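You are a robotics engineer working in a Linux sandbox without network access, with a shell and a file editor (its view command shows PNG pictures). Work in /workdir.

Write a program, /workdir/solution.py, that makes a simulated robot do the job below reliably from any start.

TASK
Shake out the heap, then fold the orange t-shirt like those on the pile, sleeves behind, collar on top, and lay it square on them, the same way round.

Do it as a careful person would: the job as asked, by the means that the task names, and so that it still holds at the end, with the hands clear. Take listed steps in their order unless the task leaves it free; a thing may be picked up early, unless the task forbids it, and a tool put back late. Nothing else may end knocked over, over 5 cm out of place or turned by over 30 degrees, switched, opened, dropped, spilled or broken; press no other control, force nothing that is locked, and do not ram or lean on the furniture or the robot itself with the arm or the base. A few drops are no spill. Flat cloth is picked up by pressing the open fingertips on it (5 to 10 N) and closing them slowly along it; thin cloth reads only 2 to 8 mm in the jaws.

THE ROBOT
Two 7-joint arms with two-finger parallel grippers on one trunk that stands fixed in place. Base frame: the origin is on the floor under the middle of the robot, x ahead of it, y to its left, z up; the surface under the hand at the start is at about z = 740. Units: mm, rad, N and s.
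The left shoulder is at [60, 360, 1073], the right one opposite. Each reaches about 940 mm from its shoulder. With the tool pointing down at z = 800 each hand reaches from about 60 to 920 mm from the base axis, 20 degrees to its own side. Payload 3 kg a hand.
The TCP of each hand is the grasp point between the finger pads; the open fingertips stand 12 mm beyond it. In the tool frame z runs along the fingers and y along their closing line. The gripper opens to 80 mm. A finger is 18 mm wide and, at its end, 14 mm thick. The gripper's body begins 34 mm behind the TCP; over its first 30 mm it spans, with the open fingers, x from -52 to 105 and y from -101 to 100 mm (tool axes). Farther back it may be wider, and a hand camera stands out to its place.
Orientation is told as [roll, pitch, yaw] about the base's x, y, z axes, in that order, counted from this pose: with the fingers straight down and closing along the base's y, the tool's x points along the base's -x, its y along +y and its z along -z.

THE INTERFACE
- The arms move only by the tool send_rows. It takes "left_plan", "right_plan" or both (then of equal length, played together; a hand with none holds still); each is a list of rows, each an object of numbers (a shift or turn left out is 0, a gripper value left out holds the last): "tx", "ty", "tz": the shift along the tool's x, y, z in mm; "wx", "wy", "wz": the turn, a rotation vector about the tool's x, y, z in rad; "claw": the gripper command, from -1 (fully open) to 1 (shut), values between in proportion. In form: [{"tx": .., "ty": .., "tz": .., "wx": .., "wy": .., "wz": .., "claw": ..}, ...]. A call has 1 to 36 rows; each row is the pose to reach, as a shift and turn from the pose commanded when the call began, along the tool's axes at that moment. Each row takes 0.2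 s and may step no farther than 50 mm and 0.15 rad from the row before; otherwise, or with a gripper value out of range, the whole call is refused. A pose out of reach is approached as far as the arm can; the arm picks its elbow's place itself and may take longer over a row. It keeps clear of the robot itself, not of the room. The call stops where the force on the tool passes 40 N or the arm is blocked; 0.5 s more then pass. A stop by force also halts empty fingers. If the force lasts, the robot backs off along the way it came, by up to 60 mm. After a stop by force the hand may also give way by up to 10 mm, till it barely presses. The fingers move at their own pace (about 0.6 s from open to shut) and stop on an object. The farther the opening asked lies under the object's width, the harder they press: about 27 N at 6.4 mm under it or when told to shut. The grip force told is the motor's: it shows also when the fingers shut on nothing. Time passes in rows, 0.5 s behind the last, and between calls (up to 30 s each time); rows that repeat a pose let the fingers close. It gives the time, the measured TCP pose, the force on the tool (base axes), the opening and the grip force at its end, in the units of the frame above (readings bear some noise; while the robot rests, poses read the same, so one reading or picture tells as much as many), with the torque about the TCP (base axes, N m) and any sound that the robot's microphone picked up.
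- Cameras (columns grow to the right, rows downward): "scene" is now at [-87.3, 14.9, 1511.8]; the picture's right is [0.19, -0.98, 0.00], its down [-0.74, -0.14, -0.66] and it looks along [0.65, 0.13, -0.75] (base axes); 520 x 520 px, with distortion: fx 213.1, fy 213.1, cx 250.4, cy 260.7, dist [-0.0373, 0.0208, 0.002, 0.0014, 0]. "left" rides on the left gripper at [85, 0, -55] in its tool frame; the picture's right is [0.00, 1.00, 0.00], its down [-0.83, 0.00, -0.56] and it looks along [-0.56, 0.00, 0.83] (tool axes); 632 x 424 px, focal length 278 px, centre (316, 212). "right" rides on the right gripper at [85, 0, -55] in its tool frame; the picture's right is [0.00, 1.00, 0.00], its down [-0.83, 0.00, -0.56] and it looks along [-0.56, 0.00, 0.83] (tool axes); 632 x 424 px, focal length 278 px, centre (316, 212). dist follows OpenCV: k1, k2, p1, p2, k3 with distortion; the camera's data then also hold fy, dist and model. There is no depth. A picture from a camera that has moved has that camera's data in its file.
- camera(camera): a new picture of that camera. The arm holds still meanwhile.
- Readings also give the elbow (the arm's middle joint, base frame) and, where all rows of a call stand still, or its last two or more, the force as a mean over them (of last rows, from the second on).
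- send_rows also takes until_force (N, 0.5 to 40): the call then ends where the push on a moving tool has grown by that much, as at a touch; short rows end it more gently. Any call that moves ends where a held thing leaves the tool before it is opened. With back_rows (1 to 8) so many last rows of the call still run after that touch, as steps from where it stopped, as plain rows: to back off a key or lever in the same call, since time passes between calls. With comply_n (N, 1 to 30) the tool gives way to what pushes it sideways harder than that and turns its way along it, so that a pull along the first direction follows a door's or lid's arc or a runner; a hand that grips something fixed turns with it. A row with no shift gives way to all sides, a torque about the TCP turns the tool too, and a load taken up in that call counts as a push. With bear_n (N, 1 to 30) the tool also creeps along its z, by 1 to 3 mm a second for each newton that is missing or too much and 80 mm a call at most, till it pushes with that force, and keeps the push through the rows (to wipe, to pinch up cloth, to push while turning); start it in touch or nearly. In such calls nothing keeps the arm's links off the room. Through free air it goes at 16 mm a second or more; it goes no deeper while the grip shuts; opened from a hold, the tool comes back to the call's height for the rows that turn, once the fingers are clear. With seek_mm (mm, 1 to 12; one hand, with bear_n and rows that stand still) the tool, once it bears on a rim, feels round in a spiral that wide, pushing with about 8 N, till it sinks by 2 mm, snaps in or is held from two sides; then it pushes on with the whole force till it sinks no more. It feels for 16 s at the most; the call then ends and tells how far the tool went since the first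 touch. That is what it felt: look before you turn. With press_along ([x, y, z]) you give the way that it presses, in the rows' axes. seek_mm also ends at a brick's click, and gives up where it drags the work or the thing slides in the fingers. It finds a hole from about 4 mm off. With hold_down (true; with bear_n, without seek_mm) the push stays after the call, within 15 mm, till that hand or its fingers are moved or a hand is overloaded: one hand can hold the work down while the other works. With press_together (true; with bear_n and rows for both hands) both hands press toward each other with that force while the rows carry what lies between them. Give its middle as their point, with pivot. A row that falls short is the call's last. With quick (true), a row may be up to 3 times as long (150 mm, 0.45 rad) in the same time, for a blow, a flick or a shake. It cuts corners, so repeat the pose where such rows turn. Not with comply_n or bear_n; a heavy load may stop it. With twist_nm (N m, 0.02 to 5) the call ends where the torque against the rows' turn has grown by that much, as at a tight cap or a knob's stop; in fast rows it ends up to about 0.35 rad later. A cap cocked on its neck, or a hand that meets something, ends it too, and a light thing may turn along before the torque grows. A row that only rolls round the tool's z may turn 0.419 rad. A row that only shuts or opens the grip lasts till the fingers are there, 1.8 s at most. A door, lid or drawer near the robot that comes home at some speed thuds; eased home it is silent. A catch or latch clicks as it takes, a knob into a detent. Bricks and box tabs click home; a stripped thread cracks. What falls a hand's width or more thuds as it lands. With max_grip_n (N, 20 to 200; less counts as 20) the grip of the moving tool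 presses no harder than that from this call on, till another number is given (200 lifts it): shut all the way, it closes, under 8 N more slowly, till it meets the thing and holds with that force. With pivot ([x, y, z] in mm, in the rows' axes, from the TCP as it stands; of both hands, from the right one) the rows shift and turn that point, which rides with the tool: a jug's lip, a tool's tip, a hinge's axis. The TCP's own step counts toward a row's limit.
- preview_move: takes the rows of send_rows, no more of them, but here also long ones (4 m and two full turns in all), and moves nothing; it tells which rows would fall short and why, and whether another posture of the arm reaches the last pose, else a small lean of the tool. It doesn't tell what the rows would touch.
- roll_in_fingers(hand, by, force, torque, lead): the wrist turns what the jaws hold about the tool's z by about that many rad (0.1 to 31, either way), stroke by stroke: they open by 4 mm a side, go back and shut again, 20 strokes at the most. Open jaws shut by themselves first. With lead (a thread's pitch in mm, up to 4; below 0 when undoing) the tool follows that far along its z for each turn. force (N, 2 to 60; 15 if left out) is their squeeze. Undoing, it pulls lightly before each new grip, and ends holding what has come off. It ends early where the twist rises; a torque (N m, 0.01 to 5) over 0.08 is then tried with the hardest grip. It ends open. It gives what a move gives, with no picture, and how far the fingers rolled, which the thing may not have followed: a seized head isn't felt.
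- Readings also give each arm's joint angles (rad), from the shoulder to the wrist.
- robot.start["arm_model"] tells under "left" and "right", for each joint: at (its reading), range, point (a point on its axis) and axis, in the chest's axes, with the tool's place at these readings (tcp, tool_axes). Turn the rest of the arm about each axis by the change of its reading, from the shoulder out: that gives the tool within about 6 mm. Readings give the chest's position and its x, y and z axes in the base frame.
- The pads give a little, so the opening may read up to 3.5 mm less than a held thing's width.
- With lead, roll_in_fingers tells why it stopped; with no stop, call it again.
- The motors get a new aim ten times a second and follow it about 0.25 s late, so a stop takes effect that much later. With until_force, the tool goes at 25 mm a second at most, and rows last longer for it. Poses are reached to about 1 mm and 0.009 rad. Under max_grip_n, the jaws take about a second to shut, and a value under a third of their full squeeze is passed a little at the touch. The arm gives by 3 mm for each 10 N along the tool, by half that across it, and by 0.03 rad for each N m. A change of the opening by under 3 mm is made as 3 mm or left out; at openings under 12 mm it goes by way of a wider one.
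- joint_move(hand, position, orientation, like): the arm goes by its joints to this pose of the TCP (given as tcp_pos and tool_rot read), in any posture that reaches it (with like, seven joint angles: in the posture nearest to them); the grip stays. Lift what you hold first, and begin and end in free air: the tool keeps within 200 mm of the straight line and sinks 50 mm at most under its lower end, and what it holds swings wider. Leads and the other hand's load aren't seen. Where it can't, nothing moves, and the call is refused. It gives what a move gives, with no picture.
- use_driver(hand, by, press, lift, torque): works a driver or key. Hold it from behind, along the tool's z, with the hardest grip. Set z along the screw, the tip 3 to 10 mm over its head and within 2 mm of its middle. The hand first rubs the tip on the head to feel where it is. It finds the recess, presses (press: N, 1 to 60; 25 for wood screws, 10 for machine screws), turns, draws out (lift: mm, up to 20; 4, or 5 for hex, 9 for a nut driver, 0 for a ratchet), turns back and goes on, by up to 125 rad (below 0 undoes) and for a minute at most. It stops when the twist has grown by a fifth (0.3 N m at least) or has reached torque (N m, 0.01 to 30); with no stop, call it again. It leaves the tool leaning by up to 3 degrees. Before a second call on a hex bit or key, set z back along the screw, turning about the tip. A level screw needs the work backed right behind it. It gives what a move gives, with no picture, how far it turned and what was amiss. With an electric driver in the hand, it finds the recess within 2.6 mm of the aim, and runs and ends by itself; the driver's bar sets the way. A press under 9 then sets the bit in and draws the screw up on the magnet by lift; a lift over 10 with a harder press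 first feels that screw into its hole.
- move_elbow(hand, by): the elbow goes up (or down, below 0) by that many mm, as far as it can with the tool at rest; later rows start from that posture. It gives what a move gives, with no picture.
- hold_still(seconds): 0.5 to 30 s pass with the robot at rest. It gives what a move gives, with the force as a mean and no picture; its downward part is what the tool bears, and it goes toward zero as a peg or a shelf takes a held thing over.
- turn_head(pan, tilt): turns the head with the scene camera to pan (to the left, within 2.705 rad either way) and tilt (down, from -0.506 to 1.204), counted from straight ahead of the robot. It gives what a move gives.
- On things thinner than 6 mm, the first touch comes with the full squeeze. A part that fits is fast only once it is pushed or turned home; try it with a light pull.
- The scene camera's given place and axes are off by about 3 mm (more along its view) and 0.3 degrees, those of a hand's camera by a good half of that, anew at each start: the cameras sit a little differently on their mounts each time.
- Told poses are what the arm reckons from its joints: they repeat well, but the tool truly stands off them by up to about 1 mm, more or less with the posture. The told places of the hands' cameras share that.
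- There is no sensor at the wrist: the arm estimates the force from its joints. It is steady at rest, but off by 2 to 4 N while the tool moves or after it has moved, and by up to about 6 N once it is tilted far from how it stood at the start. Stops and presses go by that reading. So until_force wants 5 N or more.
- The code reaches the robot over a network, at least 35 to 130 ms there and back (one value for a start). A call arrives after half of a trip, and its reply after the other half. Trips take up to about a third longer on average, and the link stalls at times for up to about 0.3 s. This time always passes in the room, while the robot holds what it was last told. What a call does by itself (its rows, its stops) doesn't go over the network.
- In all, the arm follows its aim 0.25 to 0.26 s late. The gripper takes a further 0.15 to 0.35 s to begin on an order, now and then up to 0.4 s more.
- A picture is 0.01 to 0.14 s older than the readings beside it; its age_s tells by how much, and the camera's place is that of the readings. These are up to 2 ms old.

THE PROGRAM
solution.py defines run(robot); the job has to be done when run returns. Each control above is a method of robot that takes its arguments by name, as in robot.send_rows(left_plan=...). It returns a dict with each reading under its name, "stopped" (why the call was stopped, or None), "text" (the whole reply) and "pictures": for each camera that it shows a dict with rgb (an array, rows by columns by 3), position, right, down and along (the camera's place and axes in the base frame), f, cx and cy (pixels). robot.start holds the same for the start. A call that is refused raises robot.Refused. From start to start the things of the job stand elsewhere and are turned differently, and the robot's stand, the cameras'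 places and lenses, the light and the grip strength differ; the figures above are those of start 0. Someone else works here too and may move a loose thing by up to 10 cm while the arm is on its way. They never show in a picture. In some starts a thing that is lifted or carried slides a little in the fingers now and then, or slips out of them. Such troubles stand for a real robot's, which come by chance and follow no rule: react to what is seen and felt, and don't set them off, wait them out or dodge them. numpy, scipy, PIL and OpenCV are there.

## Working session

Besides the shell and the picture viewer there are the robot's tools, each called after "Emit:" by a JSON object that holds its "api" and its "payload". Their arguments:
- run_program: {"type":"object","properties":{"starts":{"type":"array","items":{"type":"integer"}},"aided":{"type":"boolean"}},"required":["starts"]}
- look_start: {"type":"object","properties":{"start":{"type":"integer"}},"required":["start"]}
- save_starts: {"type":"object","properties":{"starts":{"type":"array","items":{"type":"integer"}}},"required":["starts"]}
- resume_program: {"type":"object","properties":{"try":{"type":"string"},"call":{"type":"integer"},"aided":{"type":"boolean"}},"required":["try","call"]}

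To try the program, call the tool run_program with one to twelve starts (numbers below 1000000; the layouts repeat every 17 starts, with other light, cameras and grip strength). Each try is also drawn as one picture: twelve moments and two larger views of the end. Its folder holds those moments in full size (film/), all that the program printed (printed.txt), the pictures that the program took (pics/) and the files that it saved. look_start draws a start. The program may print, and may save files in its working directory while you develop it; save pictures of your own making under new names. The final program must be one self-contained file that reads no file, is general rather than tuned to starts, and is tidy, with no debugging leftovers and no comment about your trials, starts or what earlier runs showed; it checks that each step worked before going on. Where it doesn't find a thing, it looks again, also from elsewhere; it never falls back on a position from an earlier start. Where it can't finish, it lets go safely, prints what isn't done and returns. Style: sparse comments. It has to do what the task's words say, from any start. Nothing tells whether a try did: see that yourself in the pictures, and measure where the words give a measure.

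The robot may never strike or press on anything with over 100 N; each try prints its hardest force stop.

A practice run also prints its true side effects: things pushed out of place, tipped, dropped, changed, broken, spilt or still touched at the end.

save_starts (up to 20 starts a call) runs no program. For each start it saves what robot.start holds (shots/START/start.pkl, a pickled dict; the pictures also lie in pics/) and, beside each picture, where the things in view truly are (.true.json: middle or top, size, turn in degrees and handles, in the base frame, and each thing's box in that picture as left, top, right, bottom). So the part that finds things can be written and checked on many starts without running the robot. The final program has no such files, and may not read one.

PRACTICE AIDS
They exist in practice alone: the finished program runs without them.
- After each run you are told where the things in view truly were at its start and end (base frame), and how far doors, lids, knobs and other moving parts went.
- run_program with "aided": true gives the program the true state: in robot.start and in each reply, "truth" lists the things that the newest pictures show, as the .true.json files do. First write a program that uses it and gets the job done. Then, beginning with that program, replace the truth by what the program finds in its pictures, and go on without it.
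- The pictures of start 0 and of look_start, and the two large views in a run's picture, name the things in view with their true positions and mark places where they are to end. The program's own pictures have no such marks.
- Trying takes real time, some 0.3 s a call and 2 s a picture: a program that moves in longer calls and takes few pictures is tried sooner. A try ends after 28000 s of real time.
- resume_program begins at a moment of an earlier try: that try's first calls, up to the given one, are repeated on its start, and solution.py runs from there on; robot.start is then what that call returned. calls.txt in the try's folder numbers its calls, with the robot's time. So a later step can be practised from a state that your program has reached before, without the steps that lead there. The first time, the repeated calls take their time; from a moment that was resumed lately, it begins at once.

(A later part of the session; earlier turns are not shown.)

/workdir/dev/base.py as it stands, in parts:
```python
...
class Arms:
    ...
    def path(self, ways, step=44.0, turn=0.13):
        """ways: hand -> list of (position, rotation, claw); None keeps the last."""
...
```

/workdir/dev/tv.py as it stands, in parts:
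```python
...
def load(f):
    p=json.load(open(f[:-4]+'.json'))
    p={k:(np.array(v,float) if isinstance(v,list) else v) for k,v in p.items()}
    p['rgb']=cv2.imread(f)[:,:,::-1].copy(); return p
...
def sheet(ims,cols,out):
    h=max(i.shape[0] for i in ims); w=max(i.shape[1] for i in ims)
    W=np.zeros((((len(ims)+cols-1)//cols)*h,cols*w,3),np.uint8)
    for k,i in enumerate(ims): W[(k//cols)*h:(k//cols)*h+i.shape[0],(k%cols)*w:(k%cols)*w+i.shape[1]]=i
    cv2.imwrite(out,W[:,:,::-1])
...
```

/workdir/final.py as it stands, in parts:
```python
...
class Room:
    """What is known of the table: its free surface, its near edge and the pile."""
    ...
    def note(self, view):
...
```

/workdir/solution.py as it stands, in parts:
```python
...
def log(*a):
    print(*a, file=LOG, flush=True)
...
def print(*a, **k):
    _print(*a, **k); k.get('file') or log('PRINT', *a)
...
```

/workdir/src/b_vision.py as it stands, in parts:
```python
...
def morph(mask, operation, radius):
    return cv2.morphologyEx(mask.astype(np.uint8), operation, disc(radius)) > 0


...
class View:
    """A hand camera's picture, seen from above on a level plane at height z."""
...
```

View /workdir/v/out.png

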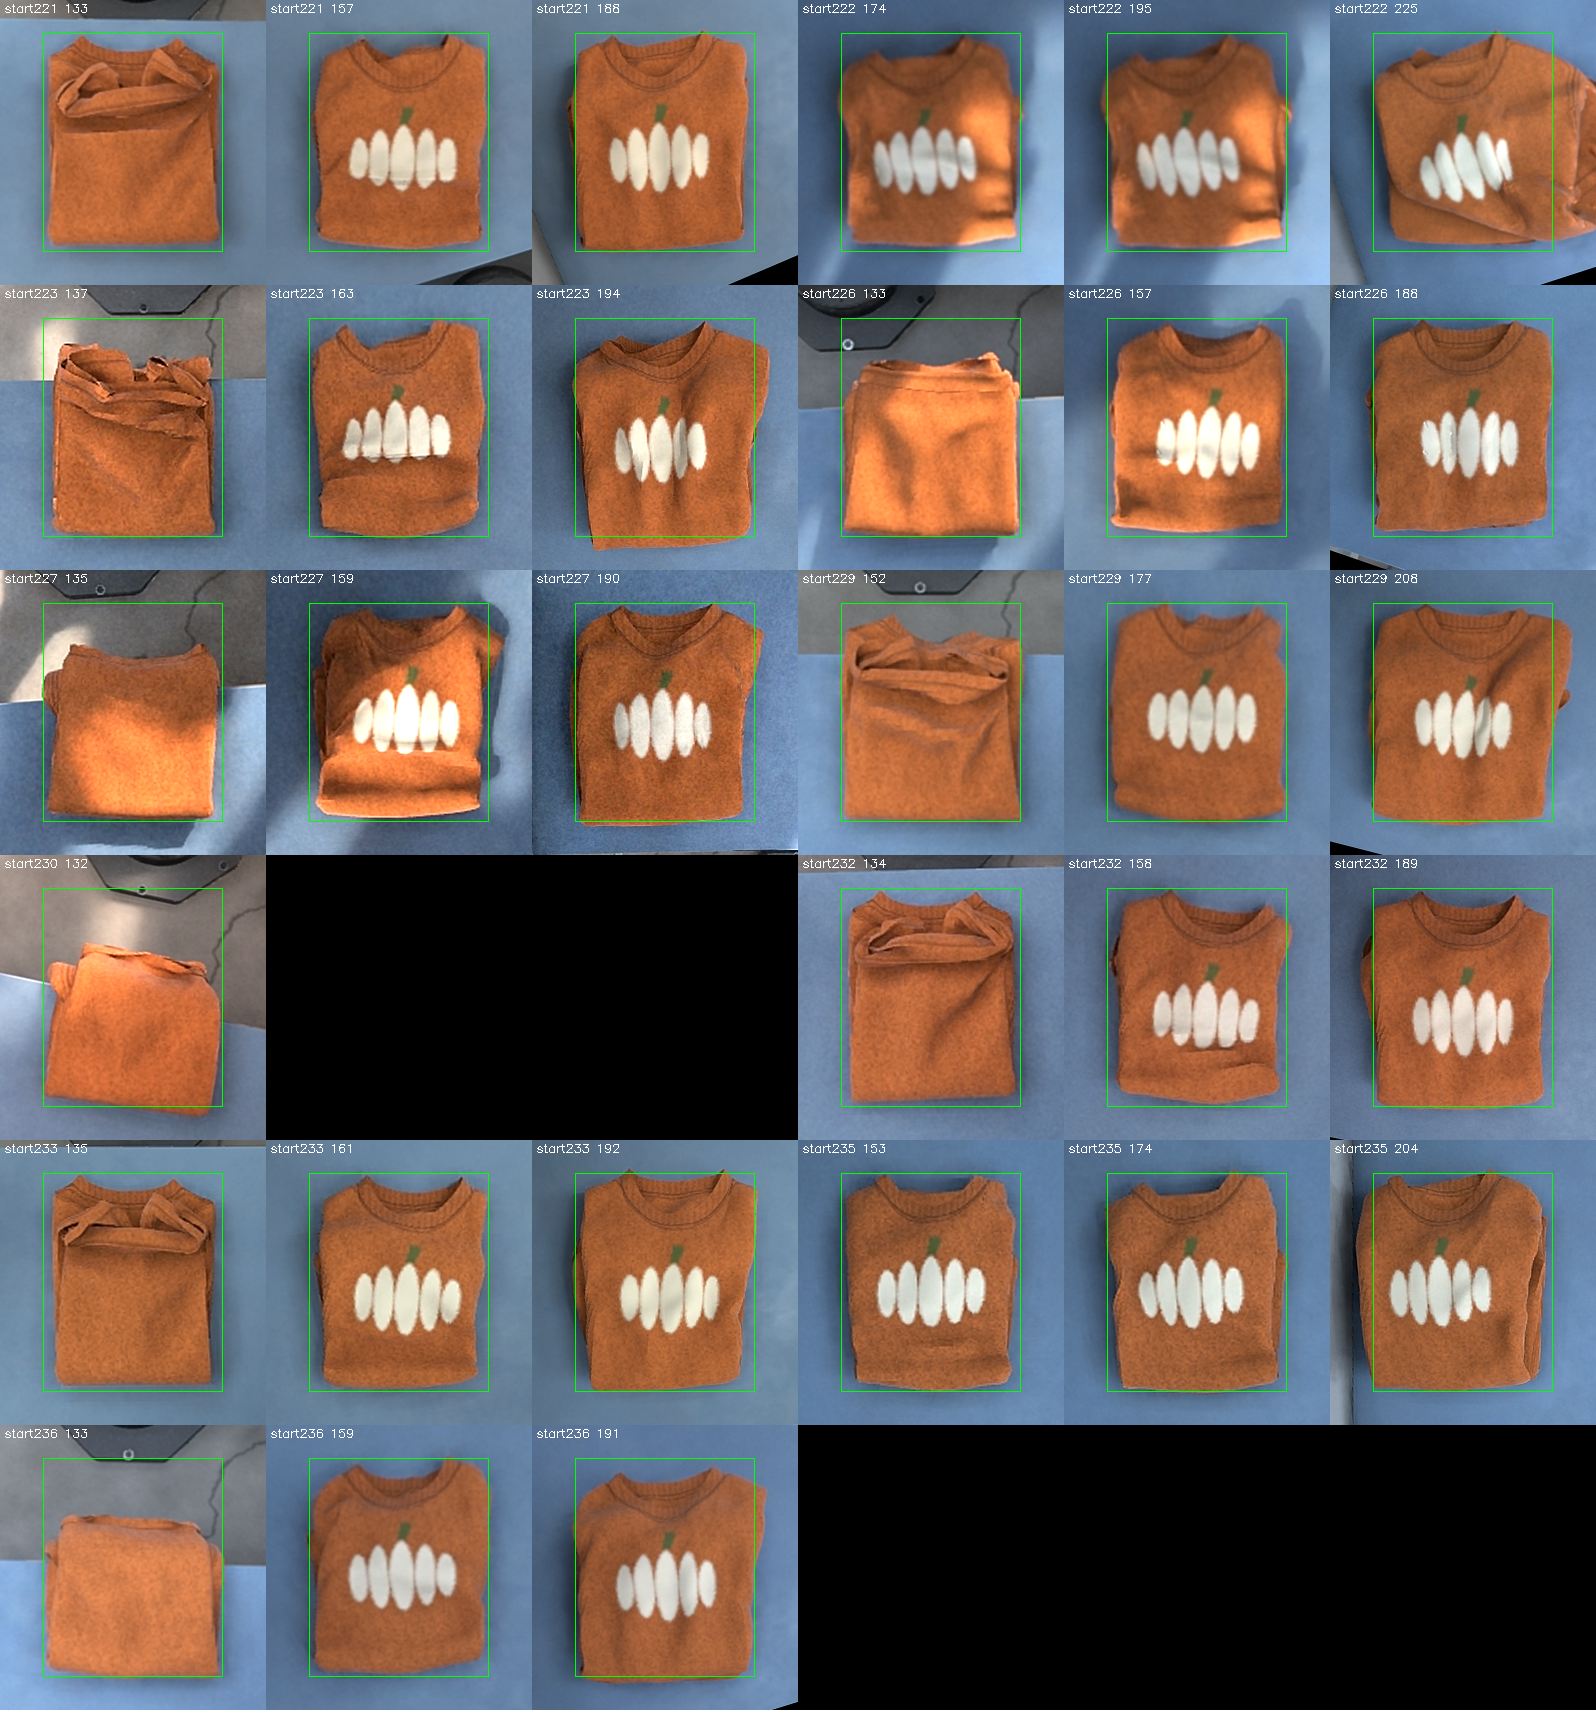

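```bash
cd /workdir; cat > dev/edges.py <<'E'
import sys,glob,re,numpy as np,cv2
sys.path.insert(0,'/workdir/dev'); sys.path.insert(0,'/workdir')
from tv import load,sheet
import final as F
OFF={0:(0,0),1:(-100,50),2:(100,-50),3:(0,-50),4:(150,0),5:(50,200),6:(150,0),7:(-100,-50),8:(100,0),9:(150,0),10:(50,-50),11:(0,0),12:(0,0),13:(0,-50),14:(50,50),15:(150,0),16:(0,-50)}
def runs():
    return [r for r in sorted(glob.glob('/workdir/runs/0[2-9]*')) if len(glob.glob(r+'/pics/*left.png'))>6 and 'SURVEY = ((470, 320), (760, 320), (760, 50), (470, 50))' in open(r+'/solution.py').read() and glob.glob(r+'/pics/002_left.png')]
def pics(run): return [load(f) for f in sorted(glob.glob(run+'/pics/*left.png'))[1:5]]
if __name__=='__main__':
    for run in runs():
        l=[l for l in open(run+'/log.txt') if l.startswith('== layout')]
        if not l: continue
        e,w=[float(x) for x in re.findall(r"'(?:edge|wall)', ([\d.]+)",l[0])]; dx,dy=OFF[int(run.split('start')[-1])%17]
        print(run.split('/')[-1],round(e-344-dx),round(w-610-dy),'BAD' if abs(e-344-dx)>8 or not -35<w-610-dy<0 else '')
E
python3 dev/edges.py > v/edges.txt; wc -l v/edges.txt; grep BAD v/edges.txt; python3 dev/mont.py 2>/dev/null; cat dev/mont.py | head; python3 - <<'E'
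import sys,glob; sys.path.insert(0,'/workdir/dev')
from tv import load,sheet
ims=[]
for r in ('044_start225','042_start182','041_start181'):
    ims+=[load(f)['rgb'][::1,::1] for f in sorted(glob.glob('/workdir/runs/'+r+'/pics/*left.png'))[1:5] if '002' in f or '010' in f or '005' in f]
sheet(ims,3,'/workdir/v/out.png')
E
```

```text
76 v/edges.txt
027_start35 10 -22 BAD
032_start52 12 -18 BAD
032_start56 2 106 BAD
041_start181 2 10 BAD
042_start171 12 -22 BAD
042_start177 12 -24 BAD
042_start182 -86 -26 BAD
043_start211 12 -18 BAD
044_start222 10 -20 BAD
044_start225 -240 324 BAD
044_start226 -2 108 BAD
044_start227 2 306 BAD
import sys
from PIL import Image, ImageDraw
def mont(files,out,cols=2,scale=1.0):
    ims=[Image.open(f).convert('RGB') for f in files]
    w=int(max(i.width for i in ims)*scale); h=int(max(i.height for i in ims)*scale)
    rows=(len(ims)+cols-1)//cols
    W=Image.new('RGB',(cols*w,rows*h))
    for k,(f,i) in enumerate(zip(files,ims)):
        i=i.resize((int(i.width*scale),int(i.height*scale)),Image.LANCZOS)
        ImageDraw.Draw(i).text((4,4),'/'.join(f.split('/')[-3:]).replace('pics/',''),fill='yellow')
```

View /workdir/v/out.png

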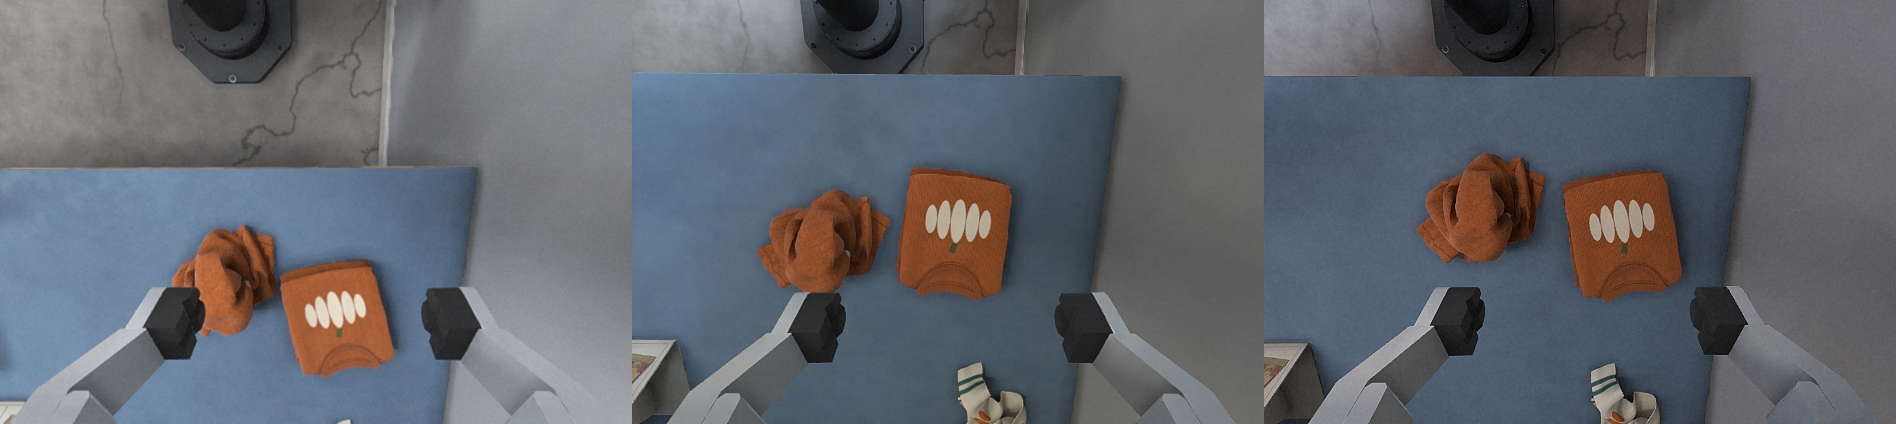

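```bash
cd /workdir; cat > dev/warm.py <<'E'
import sys,glob,re,numpy as np,cv2
sys.path.insert(0,'/workdir/dev'); sys.path.insert(0,'/workdir')
import edges as E
F=E.F; ims=[]
for r in sys.argv[1:]:
    room=F.Room([np.array([618,311.]),np.array([611,-130.])])
    for k,p in enumerate(E.pics('/workdir/runs/'+r)):
        v=F.View(p,744); room.note(v)
        im=cv2.applyColorMap(np.clip((v.warmth+0.7)*255,0,255).astype(np.uint8),cv2.COLORMAP_TURBO)[...,::-1].copy(); im[~v.seen]=0
        b=room.free&~F.morph(room.free,cv2.MORPH_ERODE,4); im[b]=255
        im=np.ascontiguousarray(im[::-1,::-1][::2,::2]); cv2.putText(im,r[4:]+' %.2f'%np.median(v.warmth[v.seen&room.probe&~v.filled]),(3,12),0,0.45,(255,255,255)); ims.append(im)
E.sheet(ims,4,'/workdir/v/out.png')
E
python3 dev/warm.py 044_start225 044_start226 044_start227 042_start182 032_start56 041_start181
```

```text
(no output)
```

View /workdir/v/out.png

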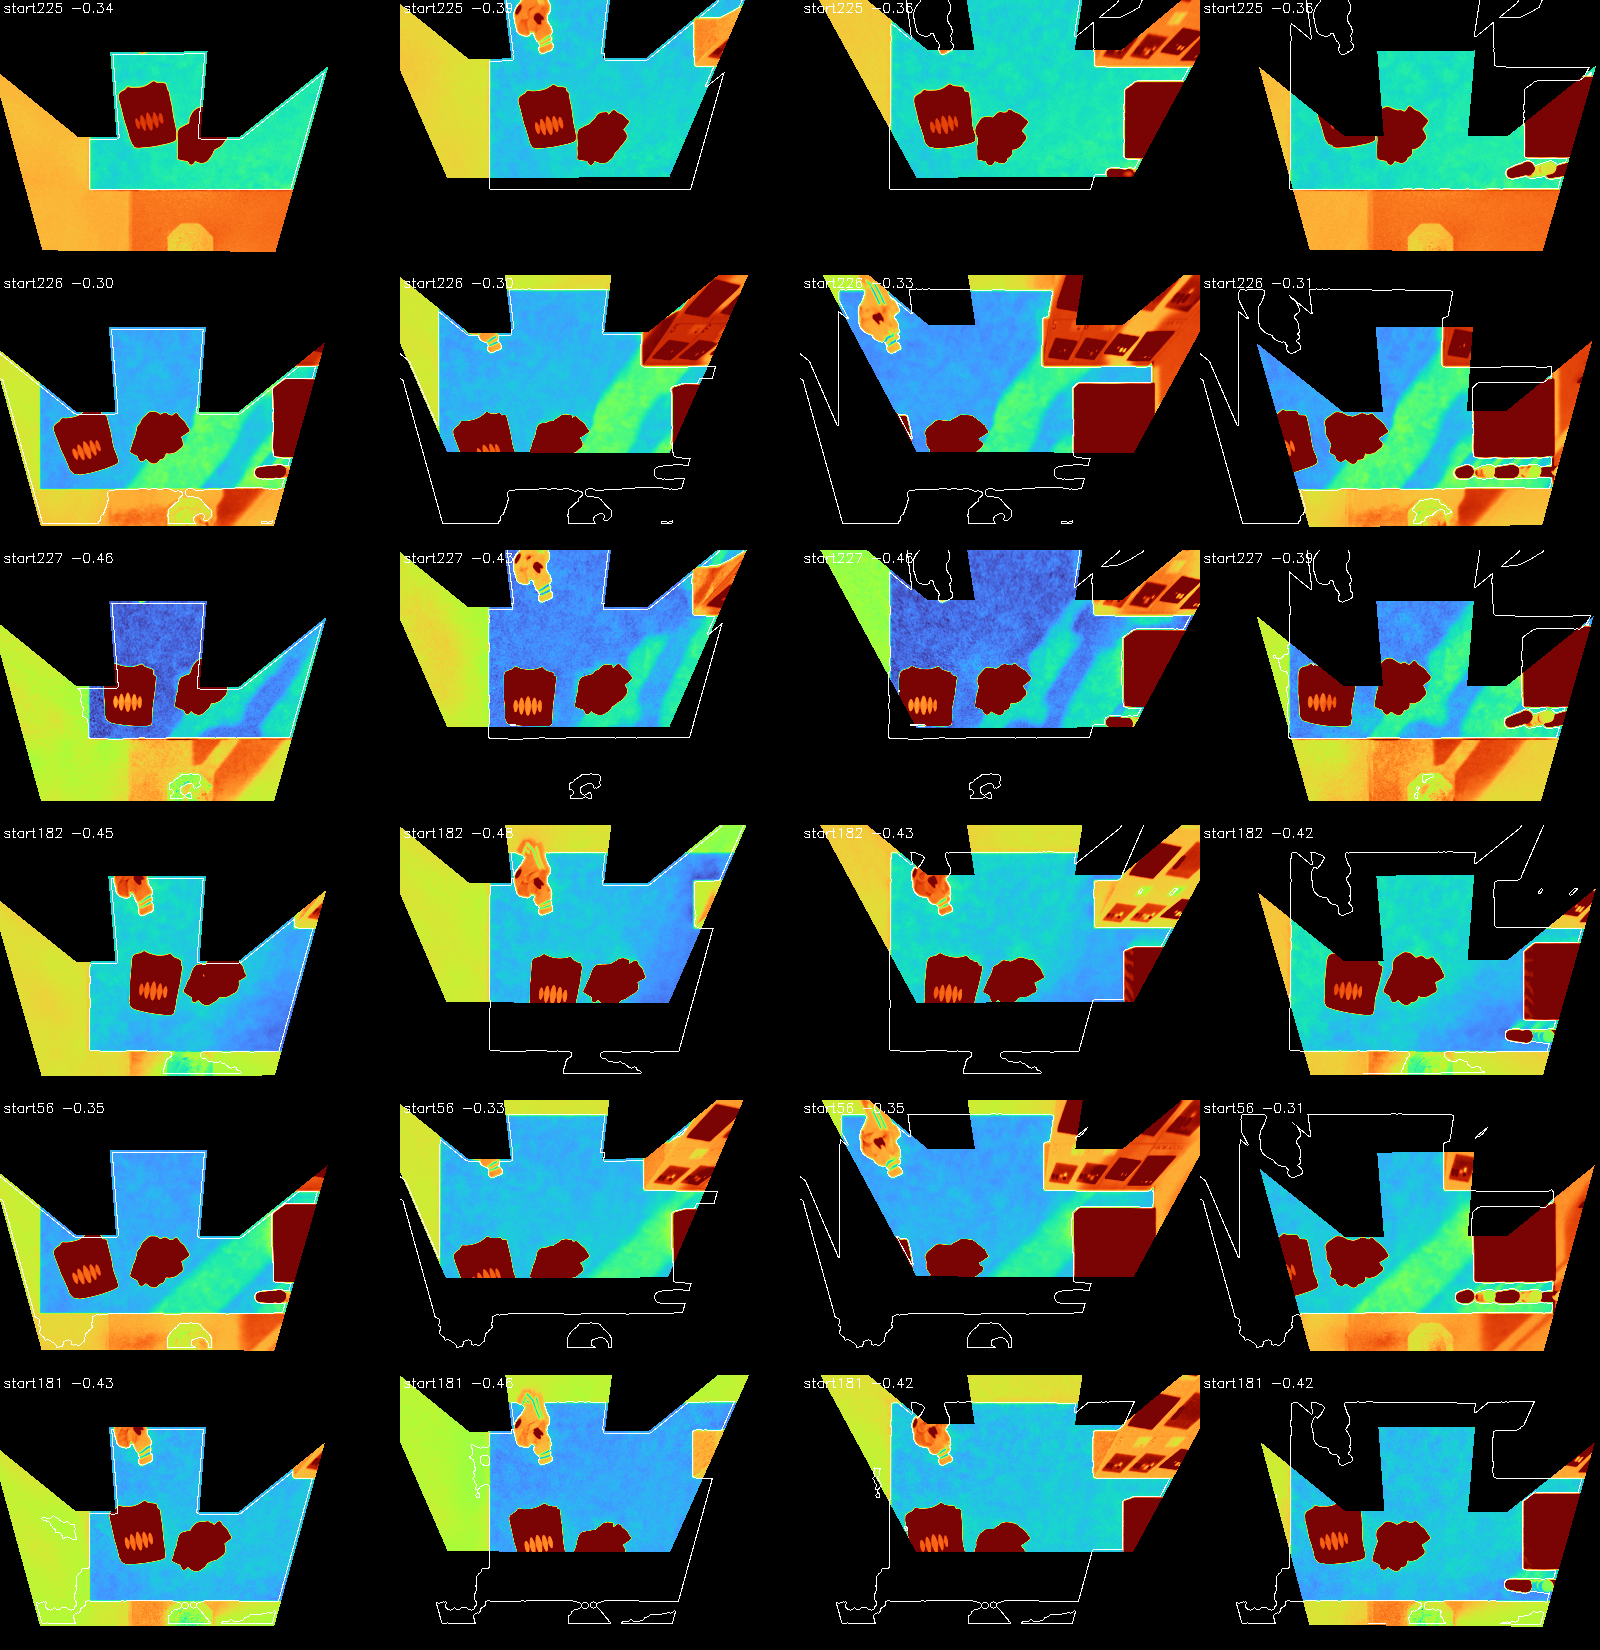

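```bash
cd /workdir; ls; cat mk.sh; wc -l src/*; cat src/a_head.py src/b_vision.py
```

```text
__pycache__
dev
final.py
mk.sh
pics
runs
shots
solution.py
src
src_041
src_043
src_v1
src_v2
src_v3
start0
v
#!/bin/bash
cd /workdir; cat src/a_head.py src/b_vision.py src/c_arms.py src/d_plan.py src/e_job.py > final.py
cat final.py src/z_dbg.py "$@" > solution.py; python3 -m py_compile solution.py && python3 -m pyflakes final.py 2>/dev/null; wc -l final.py
   60 src/a_head.py
  247 src/b_vision.py
  162 src/c_arms.py
  140 src/d_plan.py
  658 src/e_job.py
   72 src/z_dbg.py
 1339 total
"""Shake out a heaped T-shirt, fold it like those on the pile and lay it on them."""
import contextlib
import functools
import itertools
import math
from typing import NamedTuple

import cv2
import numpy as np
from scipy import ndimage
from scipy.spatial.transform import Rotation

HANDS = ("left", "right")
SIDE = {"left": 1, "right": -1}
TABLE = 740.0
QUARTER = math.pi / 2

# The garment lying flat: width of the body, and length from the hem to the collar's tips.
BODY, LENGTH = 320.0, 422.0


class Setback(Exception):
    """A step did not work; the job can go on from a new look."""


class OutOfReach(Setback):
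    """No grip was found for a step; nothing has been moved."""


class Lost(Setback):
    """The shirt is not to be seen beside the pile."""


def unit(angle):
    return np.array([math.cos(angle), math.sin(angle)])


def heading(v):
    return math.atan2(v[1], v[0])


def wrap(angle, period=2 * math.pi):
    return (angle + period / 2) % period - period / 2


class Frame(NamedTuple):
    """Axes on the table: u runs along the angle, v to its left."""
    origin: np.ndarray
    angle: float

    @property
    def axes(self):
        return np.array([unit(self.angle), unit(self.angle + QUARTER)])

    def at(self, u, v=0.0):
        return self.origin + np.stack(np.broadcast_arrays(u, v), -1) @ self.axes

    def local(self, points):
        return (points - self.origin) @ self.axes.T


# ---------------------------------------------------------------- seeing

CELL = 2.0
CORNER = np.array([150.0, -650.0])
GRID = CORNER + CELL * np.stack(np.mgrid[:550, :800], -1)
ORANGE = np.array([0.56, -0.5])  # log(red / green), log(blue / green)


def sample(layer, points):
    index = np.rint((np.asarray(points) - CORNER) / CELL).astype(int)
    return layer[np.clip(index[..., 0], 0, layer.shape[0] - 1), np.clip(index[..., 1], 0, layer.shape[1] - 1)]


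def disc(radius):
    size = 2 * round(radius / CELL) + 1
    return cv2.getStructuringElement(cv2.MORPH_ELLIPSE, (size, size))


def morph(mask, operation, radius):
    return cv2.morphologyEx(mask.astype(np.uint8), operation, disc(radius)) > 0


def blobs(mask, least_area):
    labels, count = ndimage.label(mask)
    areas = np.bincount(labels.ravel(), minlength=count + 1)[1:] * CELL ** 2
    return [labels == k + 1 for k in np.argsort(-areas) if areas[k] >= least_area]


def hull_mask(points):
    cells = np.rint((points - CORNER) / CELL).astype(np.int32)[:, ::-1]
    return cv2.fillConvexPoly(np.zeros(GRID.shape[:2], np.uint8), cv2.convexHull(cells.copy()), 1) > 0


def distance_from(mask):
    """Distance from a region, negative inside it."""
    outside, inside = (cv2.distanceTransform(m.astype(np.uint8), cv2.DIST_L2, 5) for m in (~mask, mask))
    return CELL * (outside - inside)


def is_orange(tint):
    red, blue = tint[..., 0], tint[..., 1]
    return (red > 0.39) & (blue < -0.2) & (blue > -0.3 - 1.1 * red)


def colours(picture):
    """Per pixel: the tint, with the camera's colour cast taken out, and the brightness of blue."""
    rgb = cv2.GaussianBlur(picture["rgb"].astype(np.float32), (0, 0), 0.8)
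    level = np.log(rgb + 3)
    tint = level[..., [0, 2]] - level[..., [1]]
    cloth = is_orange(tint)
    if cloth.sum() > 500:
        tint -= np.clip(np.median(tint[cloth], 0) - ORANGE, -0.13, 0.13)
    return np.dstack([tint, rgb[..., 2]])


def newly_covered(before, after):
    """The pixels of a fixed camera that showed bare table and now show cloth."""
    old = colours(before)
    bare = old[..., 0] - old[..., 1] < -0.22
    return int(ndimage.binary_opening(bare & is_orange(colours(after)), np.ones((2, 2))).sum())


class View:
    """A hand camera's picture, seen from above on a level plane at height z."""

    def __init__(self, picture, z, opened=True):
        self.picture, self.z = picture, z
        self.eye = np.asarray(picture["position"], float)
        rays = np.dstack([GRID, np.full(GRID.shape[:2], z)]) - self.eye
        depth = np.maximum(rays @ picture["along"], 1e-3)
        a, b = rays @ picture["right"] / depth, rays @ picture["down"] / depth
        column, row = picture["cx"] + picture["f"] * a, picture["cy"] + picture["f"] * b
        rows, columns = picture["rgb"].shape[:2]
        fingers = (b > 0.25) & (np.abs(a) > 0.32) & (np.abs(a) < 0.32 + 1.2 * b) & opened
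        self.seen = (column > 1) & (column < columns - 2) & (row > 1) & (row < rows - 2) & ~fingers
        layers = cv2.remap(colours(picture), column.astype(np.float32), row.astype(np.float32), cv2.INTER_LINEAR)
        self.tint, self.blue = layers[..., :2], layers[..., 2]
        self.warmth = self.tint[..., 0] - self.tint[..., 1]
        sure = morph(self.seen & is_orange(self.tint), cv2.MORPH_OPEN, 2)
        self.cloth = sure | (morph(sure, cv2.MORPH_DILATE, 4) & self.seen & (self.warmth > 0.35))
        self.filled = ndimage.binary_fill_holes(self.cloth)

    def cast(self, points, z):
        """Where points at height z appear on this view's plane."""
        return self.eye[:2] + (points - self.eye[:2]) * (self.eye[2] - self.z) / (self.eye[2] - z)

    def pale(self):
        if not self.cloth.any():
            return self.cloth
        return self.seen & (self.blue > 2.0 * np.median(self.blue[self.cloth])) & (self.warmth > -0.2) & ~self.cloth

    def motifs(self):
        """Frames of the pale prints that lie wholly on orange cloth; u is across the print's longer side."""
        found = []
        for blob in blobs(morph(self.pale() & self.filled, cv2.MORPH_CLOSE, 8), 3000):
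            points = GRID[blob]
            spread, axes = np.linalg.eigh(np.cov(points.T))
            if spread[1] < 50 ** 2 and 1.3 < spread[1] / spread[0] < 8:
                found.append(Frame(points.mean(0), heading(axes[:, 0])))
        return found

    def table(self, probe):
        """The connected surface that has the colour prevailing in the probe region."""
        bare = self.seen & ~self.filled
        if not (bare & probe).any():
            return np.zeros_like(bare)
        usual = np.median(self.tint[bare & probe], 0)
        alike = np.linalg.norm(cv2.GaussianBlur(self.tint.copy(), (0, 0), 1.5) - usual, axis=-1) < 0.19
        return morph(bare & alike, cv2.MORPH_OPEN, 6)


def nearest(frames, point, limit):
    close = [frame for frame in frames if np.linalg.norm(frame.origin - point) < limit]
    return min(close, key=lambda frame: np.linalg.norm(frame.origin - point), default=None)


def extents(points, stations, half=4.0):
    """Least and greatest v of local points in bands around the stations on u; nan where there are none."""
    out = np.full((len(stations), 2), np.nan)
    for k, u in enumerate(stations):
        band = points[np.abs(points[:, 0] - u) <= half, 1]
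        if len(band):
            out[k] = band.min() - CELL / 2, band.max() + CELL / 2
    return out[:, 0], out[:, 1]


class Pile(NamedTuple):
    """The stack of folded shirts; the frame is at its middle and u points to the collar."""
    frame: Frame
    width: float
    length: float
    top: float
    motif: float

    def corners(self, margin=0.0):
        u, v = self.length / 2 + margin, self.width / 2 + margin
        return self.frame.at(np.array([u, u, -u, -u]), np.array([v, -v, -v, v]))

    def silhouette(self, view, margin):
        return hull_mask(np.vstack([view.cast(self.corners(margin), z) for z in (TABLE, self.top)]))


def folded_shirt(picture, motif, top):
    """The folded shirt round a print, from a picture taken above it; None if there is no such shape."""
    rim = View(picture, top - 16)
    blob = next((b for b in blobs(rim.filled, 15000) if sample(b, motif.origin)), None)
    if blob is None:
        return None
    steps = np.arange(0.0, 220.0)

    def reach(u, v, du, dv):
        inside = sample(blob, motif.at(np.asarray(u)[..., None] + du * steps, np.asarray(v)[..., None] + dv * steps))
        return np.where(inside.all(-1), steps[-1], inside.argmin(-1))

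    lanes = np.linspace(-60, 60, 13)
    ahead, behind = reach(0.0, lanes, 1, 0), reach(0.0, lanes, -1, 0)
    if np.median(behind) > np.median(ahead):
        return folded_shirt(picture, motif._replace(angle=wrap(motif.angle + math.pi)), top)
    front, back = np.percentile(ahead, 85) + 4, np.median(behind)
    left, right = (np.percentile(reach(np.linspace(-40, 100, 15), 0.0, 0, s), 40) for s in (1, -1))
    width, length = min(left + right, 2 * min(left, right) + 10) + 4, front + back
    if not (0.45 * BODY < width < 0.75 * BODY and 0.4 * LENGTH < length < 0.65 * LENGTH):
        return None
    return Pile(Frame(motif.at((front - back) / 2), motif.angle), width, length, top, (back - front) / 2)


def height_by_parallax(first, second):
    """The height of a point, from (view, place on its plane) in two views."""
    (a, p), (b, q) = first, second
    slope_a, slope_b = (p - a.eye[:2]) / (a.z - a.eye[2]), (q - b.eye[:2]) / (b.z - b.eye[2])
    gap = (p - slope_a * a.z) - (q - slope_b * b.z)
    return float(-gap @ (slope_a - slope_b) / np.sum((slope_a - slope_b) ** 2))


class Shape:
    """The outline of the loose shirt."""

    def __init__(self, mask, view):
        self.mask = mask
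        self.points = GRID[mask & ~morph(mask, cv2.MORPH_ERODE, 2)]
        self.centre = GRID[mask].mean(0)
        self.printed = (view.pale() & mask).sum() * CELL ** 2 > 1200
        hull = cv2.convexHull(self.points.astype(np.float32))
        self.tips = cv2.approxPolyDP(hull, 5, True)[:, 0].astype(float)

    def inset(self, tip, depth):
        """The point about that deep in the cloth behind a tip."""
        cloth = GRID[self.mask]
        near = cloth[np.linalg.norm(cloth - tip, axis=1) < 1.6 * depth].mean(0)
        return tip + depth * (near - tip) / np.linalg.norm(near - tip)

    def edge(self, frame, lanes):
        """How far the cloth reaches along u, in lanes that lie to the left of the frame's u axis by that much."""
        return extents(frame.local(self.points)[:, ::-1], lanes)[1]

    def hems(self):
        """Frames at the straight edges of the body's width between square corners, the best first; u points out."""
        found = []
        for angle in np.radians(np.arange(-180, 180, 2)):
            frame = Frame(self.centre, angle)
            frame = Frame(frame.at(frame.local(self.points)[:, 0].max()), angle)
            reach = self.sides(frame, [-40, -65, -90, -115])
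            width, middle = np.mean(reach[1] + reach[-1]), np.mean(reach[1] - reach[-1]) / 2
            if not 0.82 * BODY < width < 1.08 * BODY:
                continue
            edge = self.edge(frame, middle + np.linspace(-0.42, 0.42, 10) * width)
            flaws = np.abs(np.r_[edge - np.median(edge), reach[1] - middle - width / 2, reach[-1] + middle - width / 2])
            if np.all(flaws < 20):
                found.append((flaws.mean() + 0.1 * abs(width - BODY), Frame(frame.at(np.median(edge), middle), angle)))
        return [frame for _, frame in sorted(found, key=lambda hem: hem[0])]

    def corners(self, frame, inset):
        """The points that far inside the two corners of the edge at the frame."""
        lanes = [s * (reach[0] - inset) for s, reach in self.sides(frame, [-35]).items()]
        return frame.at(self.edge(frame, lanes) - inset, lanes)

    def sides(self, frame, stations):
        """How far the cloth reaches to the left (key 1) and to the right (key -1) of the frame's u axis."""
        low, high = extents(frame.local(self.points), stations)
        return {1: high, -1: -low}

    def ends(self, frame):
        """Least and greatest u near the frame's axis."""
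        low, high = extents(frame.local(self.points)[:, ::-1], np.linspace(-65, 65, 11))
        if np.isnan(high).sum() > 5:
            raise Setback("the shirt is not where it was left")
        return np.nanpercentile(low, 15), np.nanmedian(high)

    def aligned(self, frame, depth, side=0, half=0.0):
        """The frame, set on the end that u points to and on the middle line of the cloth behind it.

        With a side, that line is taken to run the given half widths from this side's edge.
        """
        stations = np.linspace(-25, -depth, 12)
        frame = Frame(frame.at(0.0, frame.local(self.centre)[1]), frame.angle)
        for _ in range(3):
            frame = Frame(frame.at(self.ends(frame)[1]), frame.angle)
            reach = self.sides(frame, stations)
            line = side * (reach[side] - half) if side else (reach[1] - reach[-1]) / 2
            good = np.isfinite(line)
            if good.sum() < 7:
                raise Setback("the shirt has lost its shape")
            slope, offset = np.polyfit(stations[good], line[good], 1)
            frame = Frame(frame.at(0.0, offset), frame.angle + math.atan(slope))
        return frame
```

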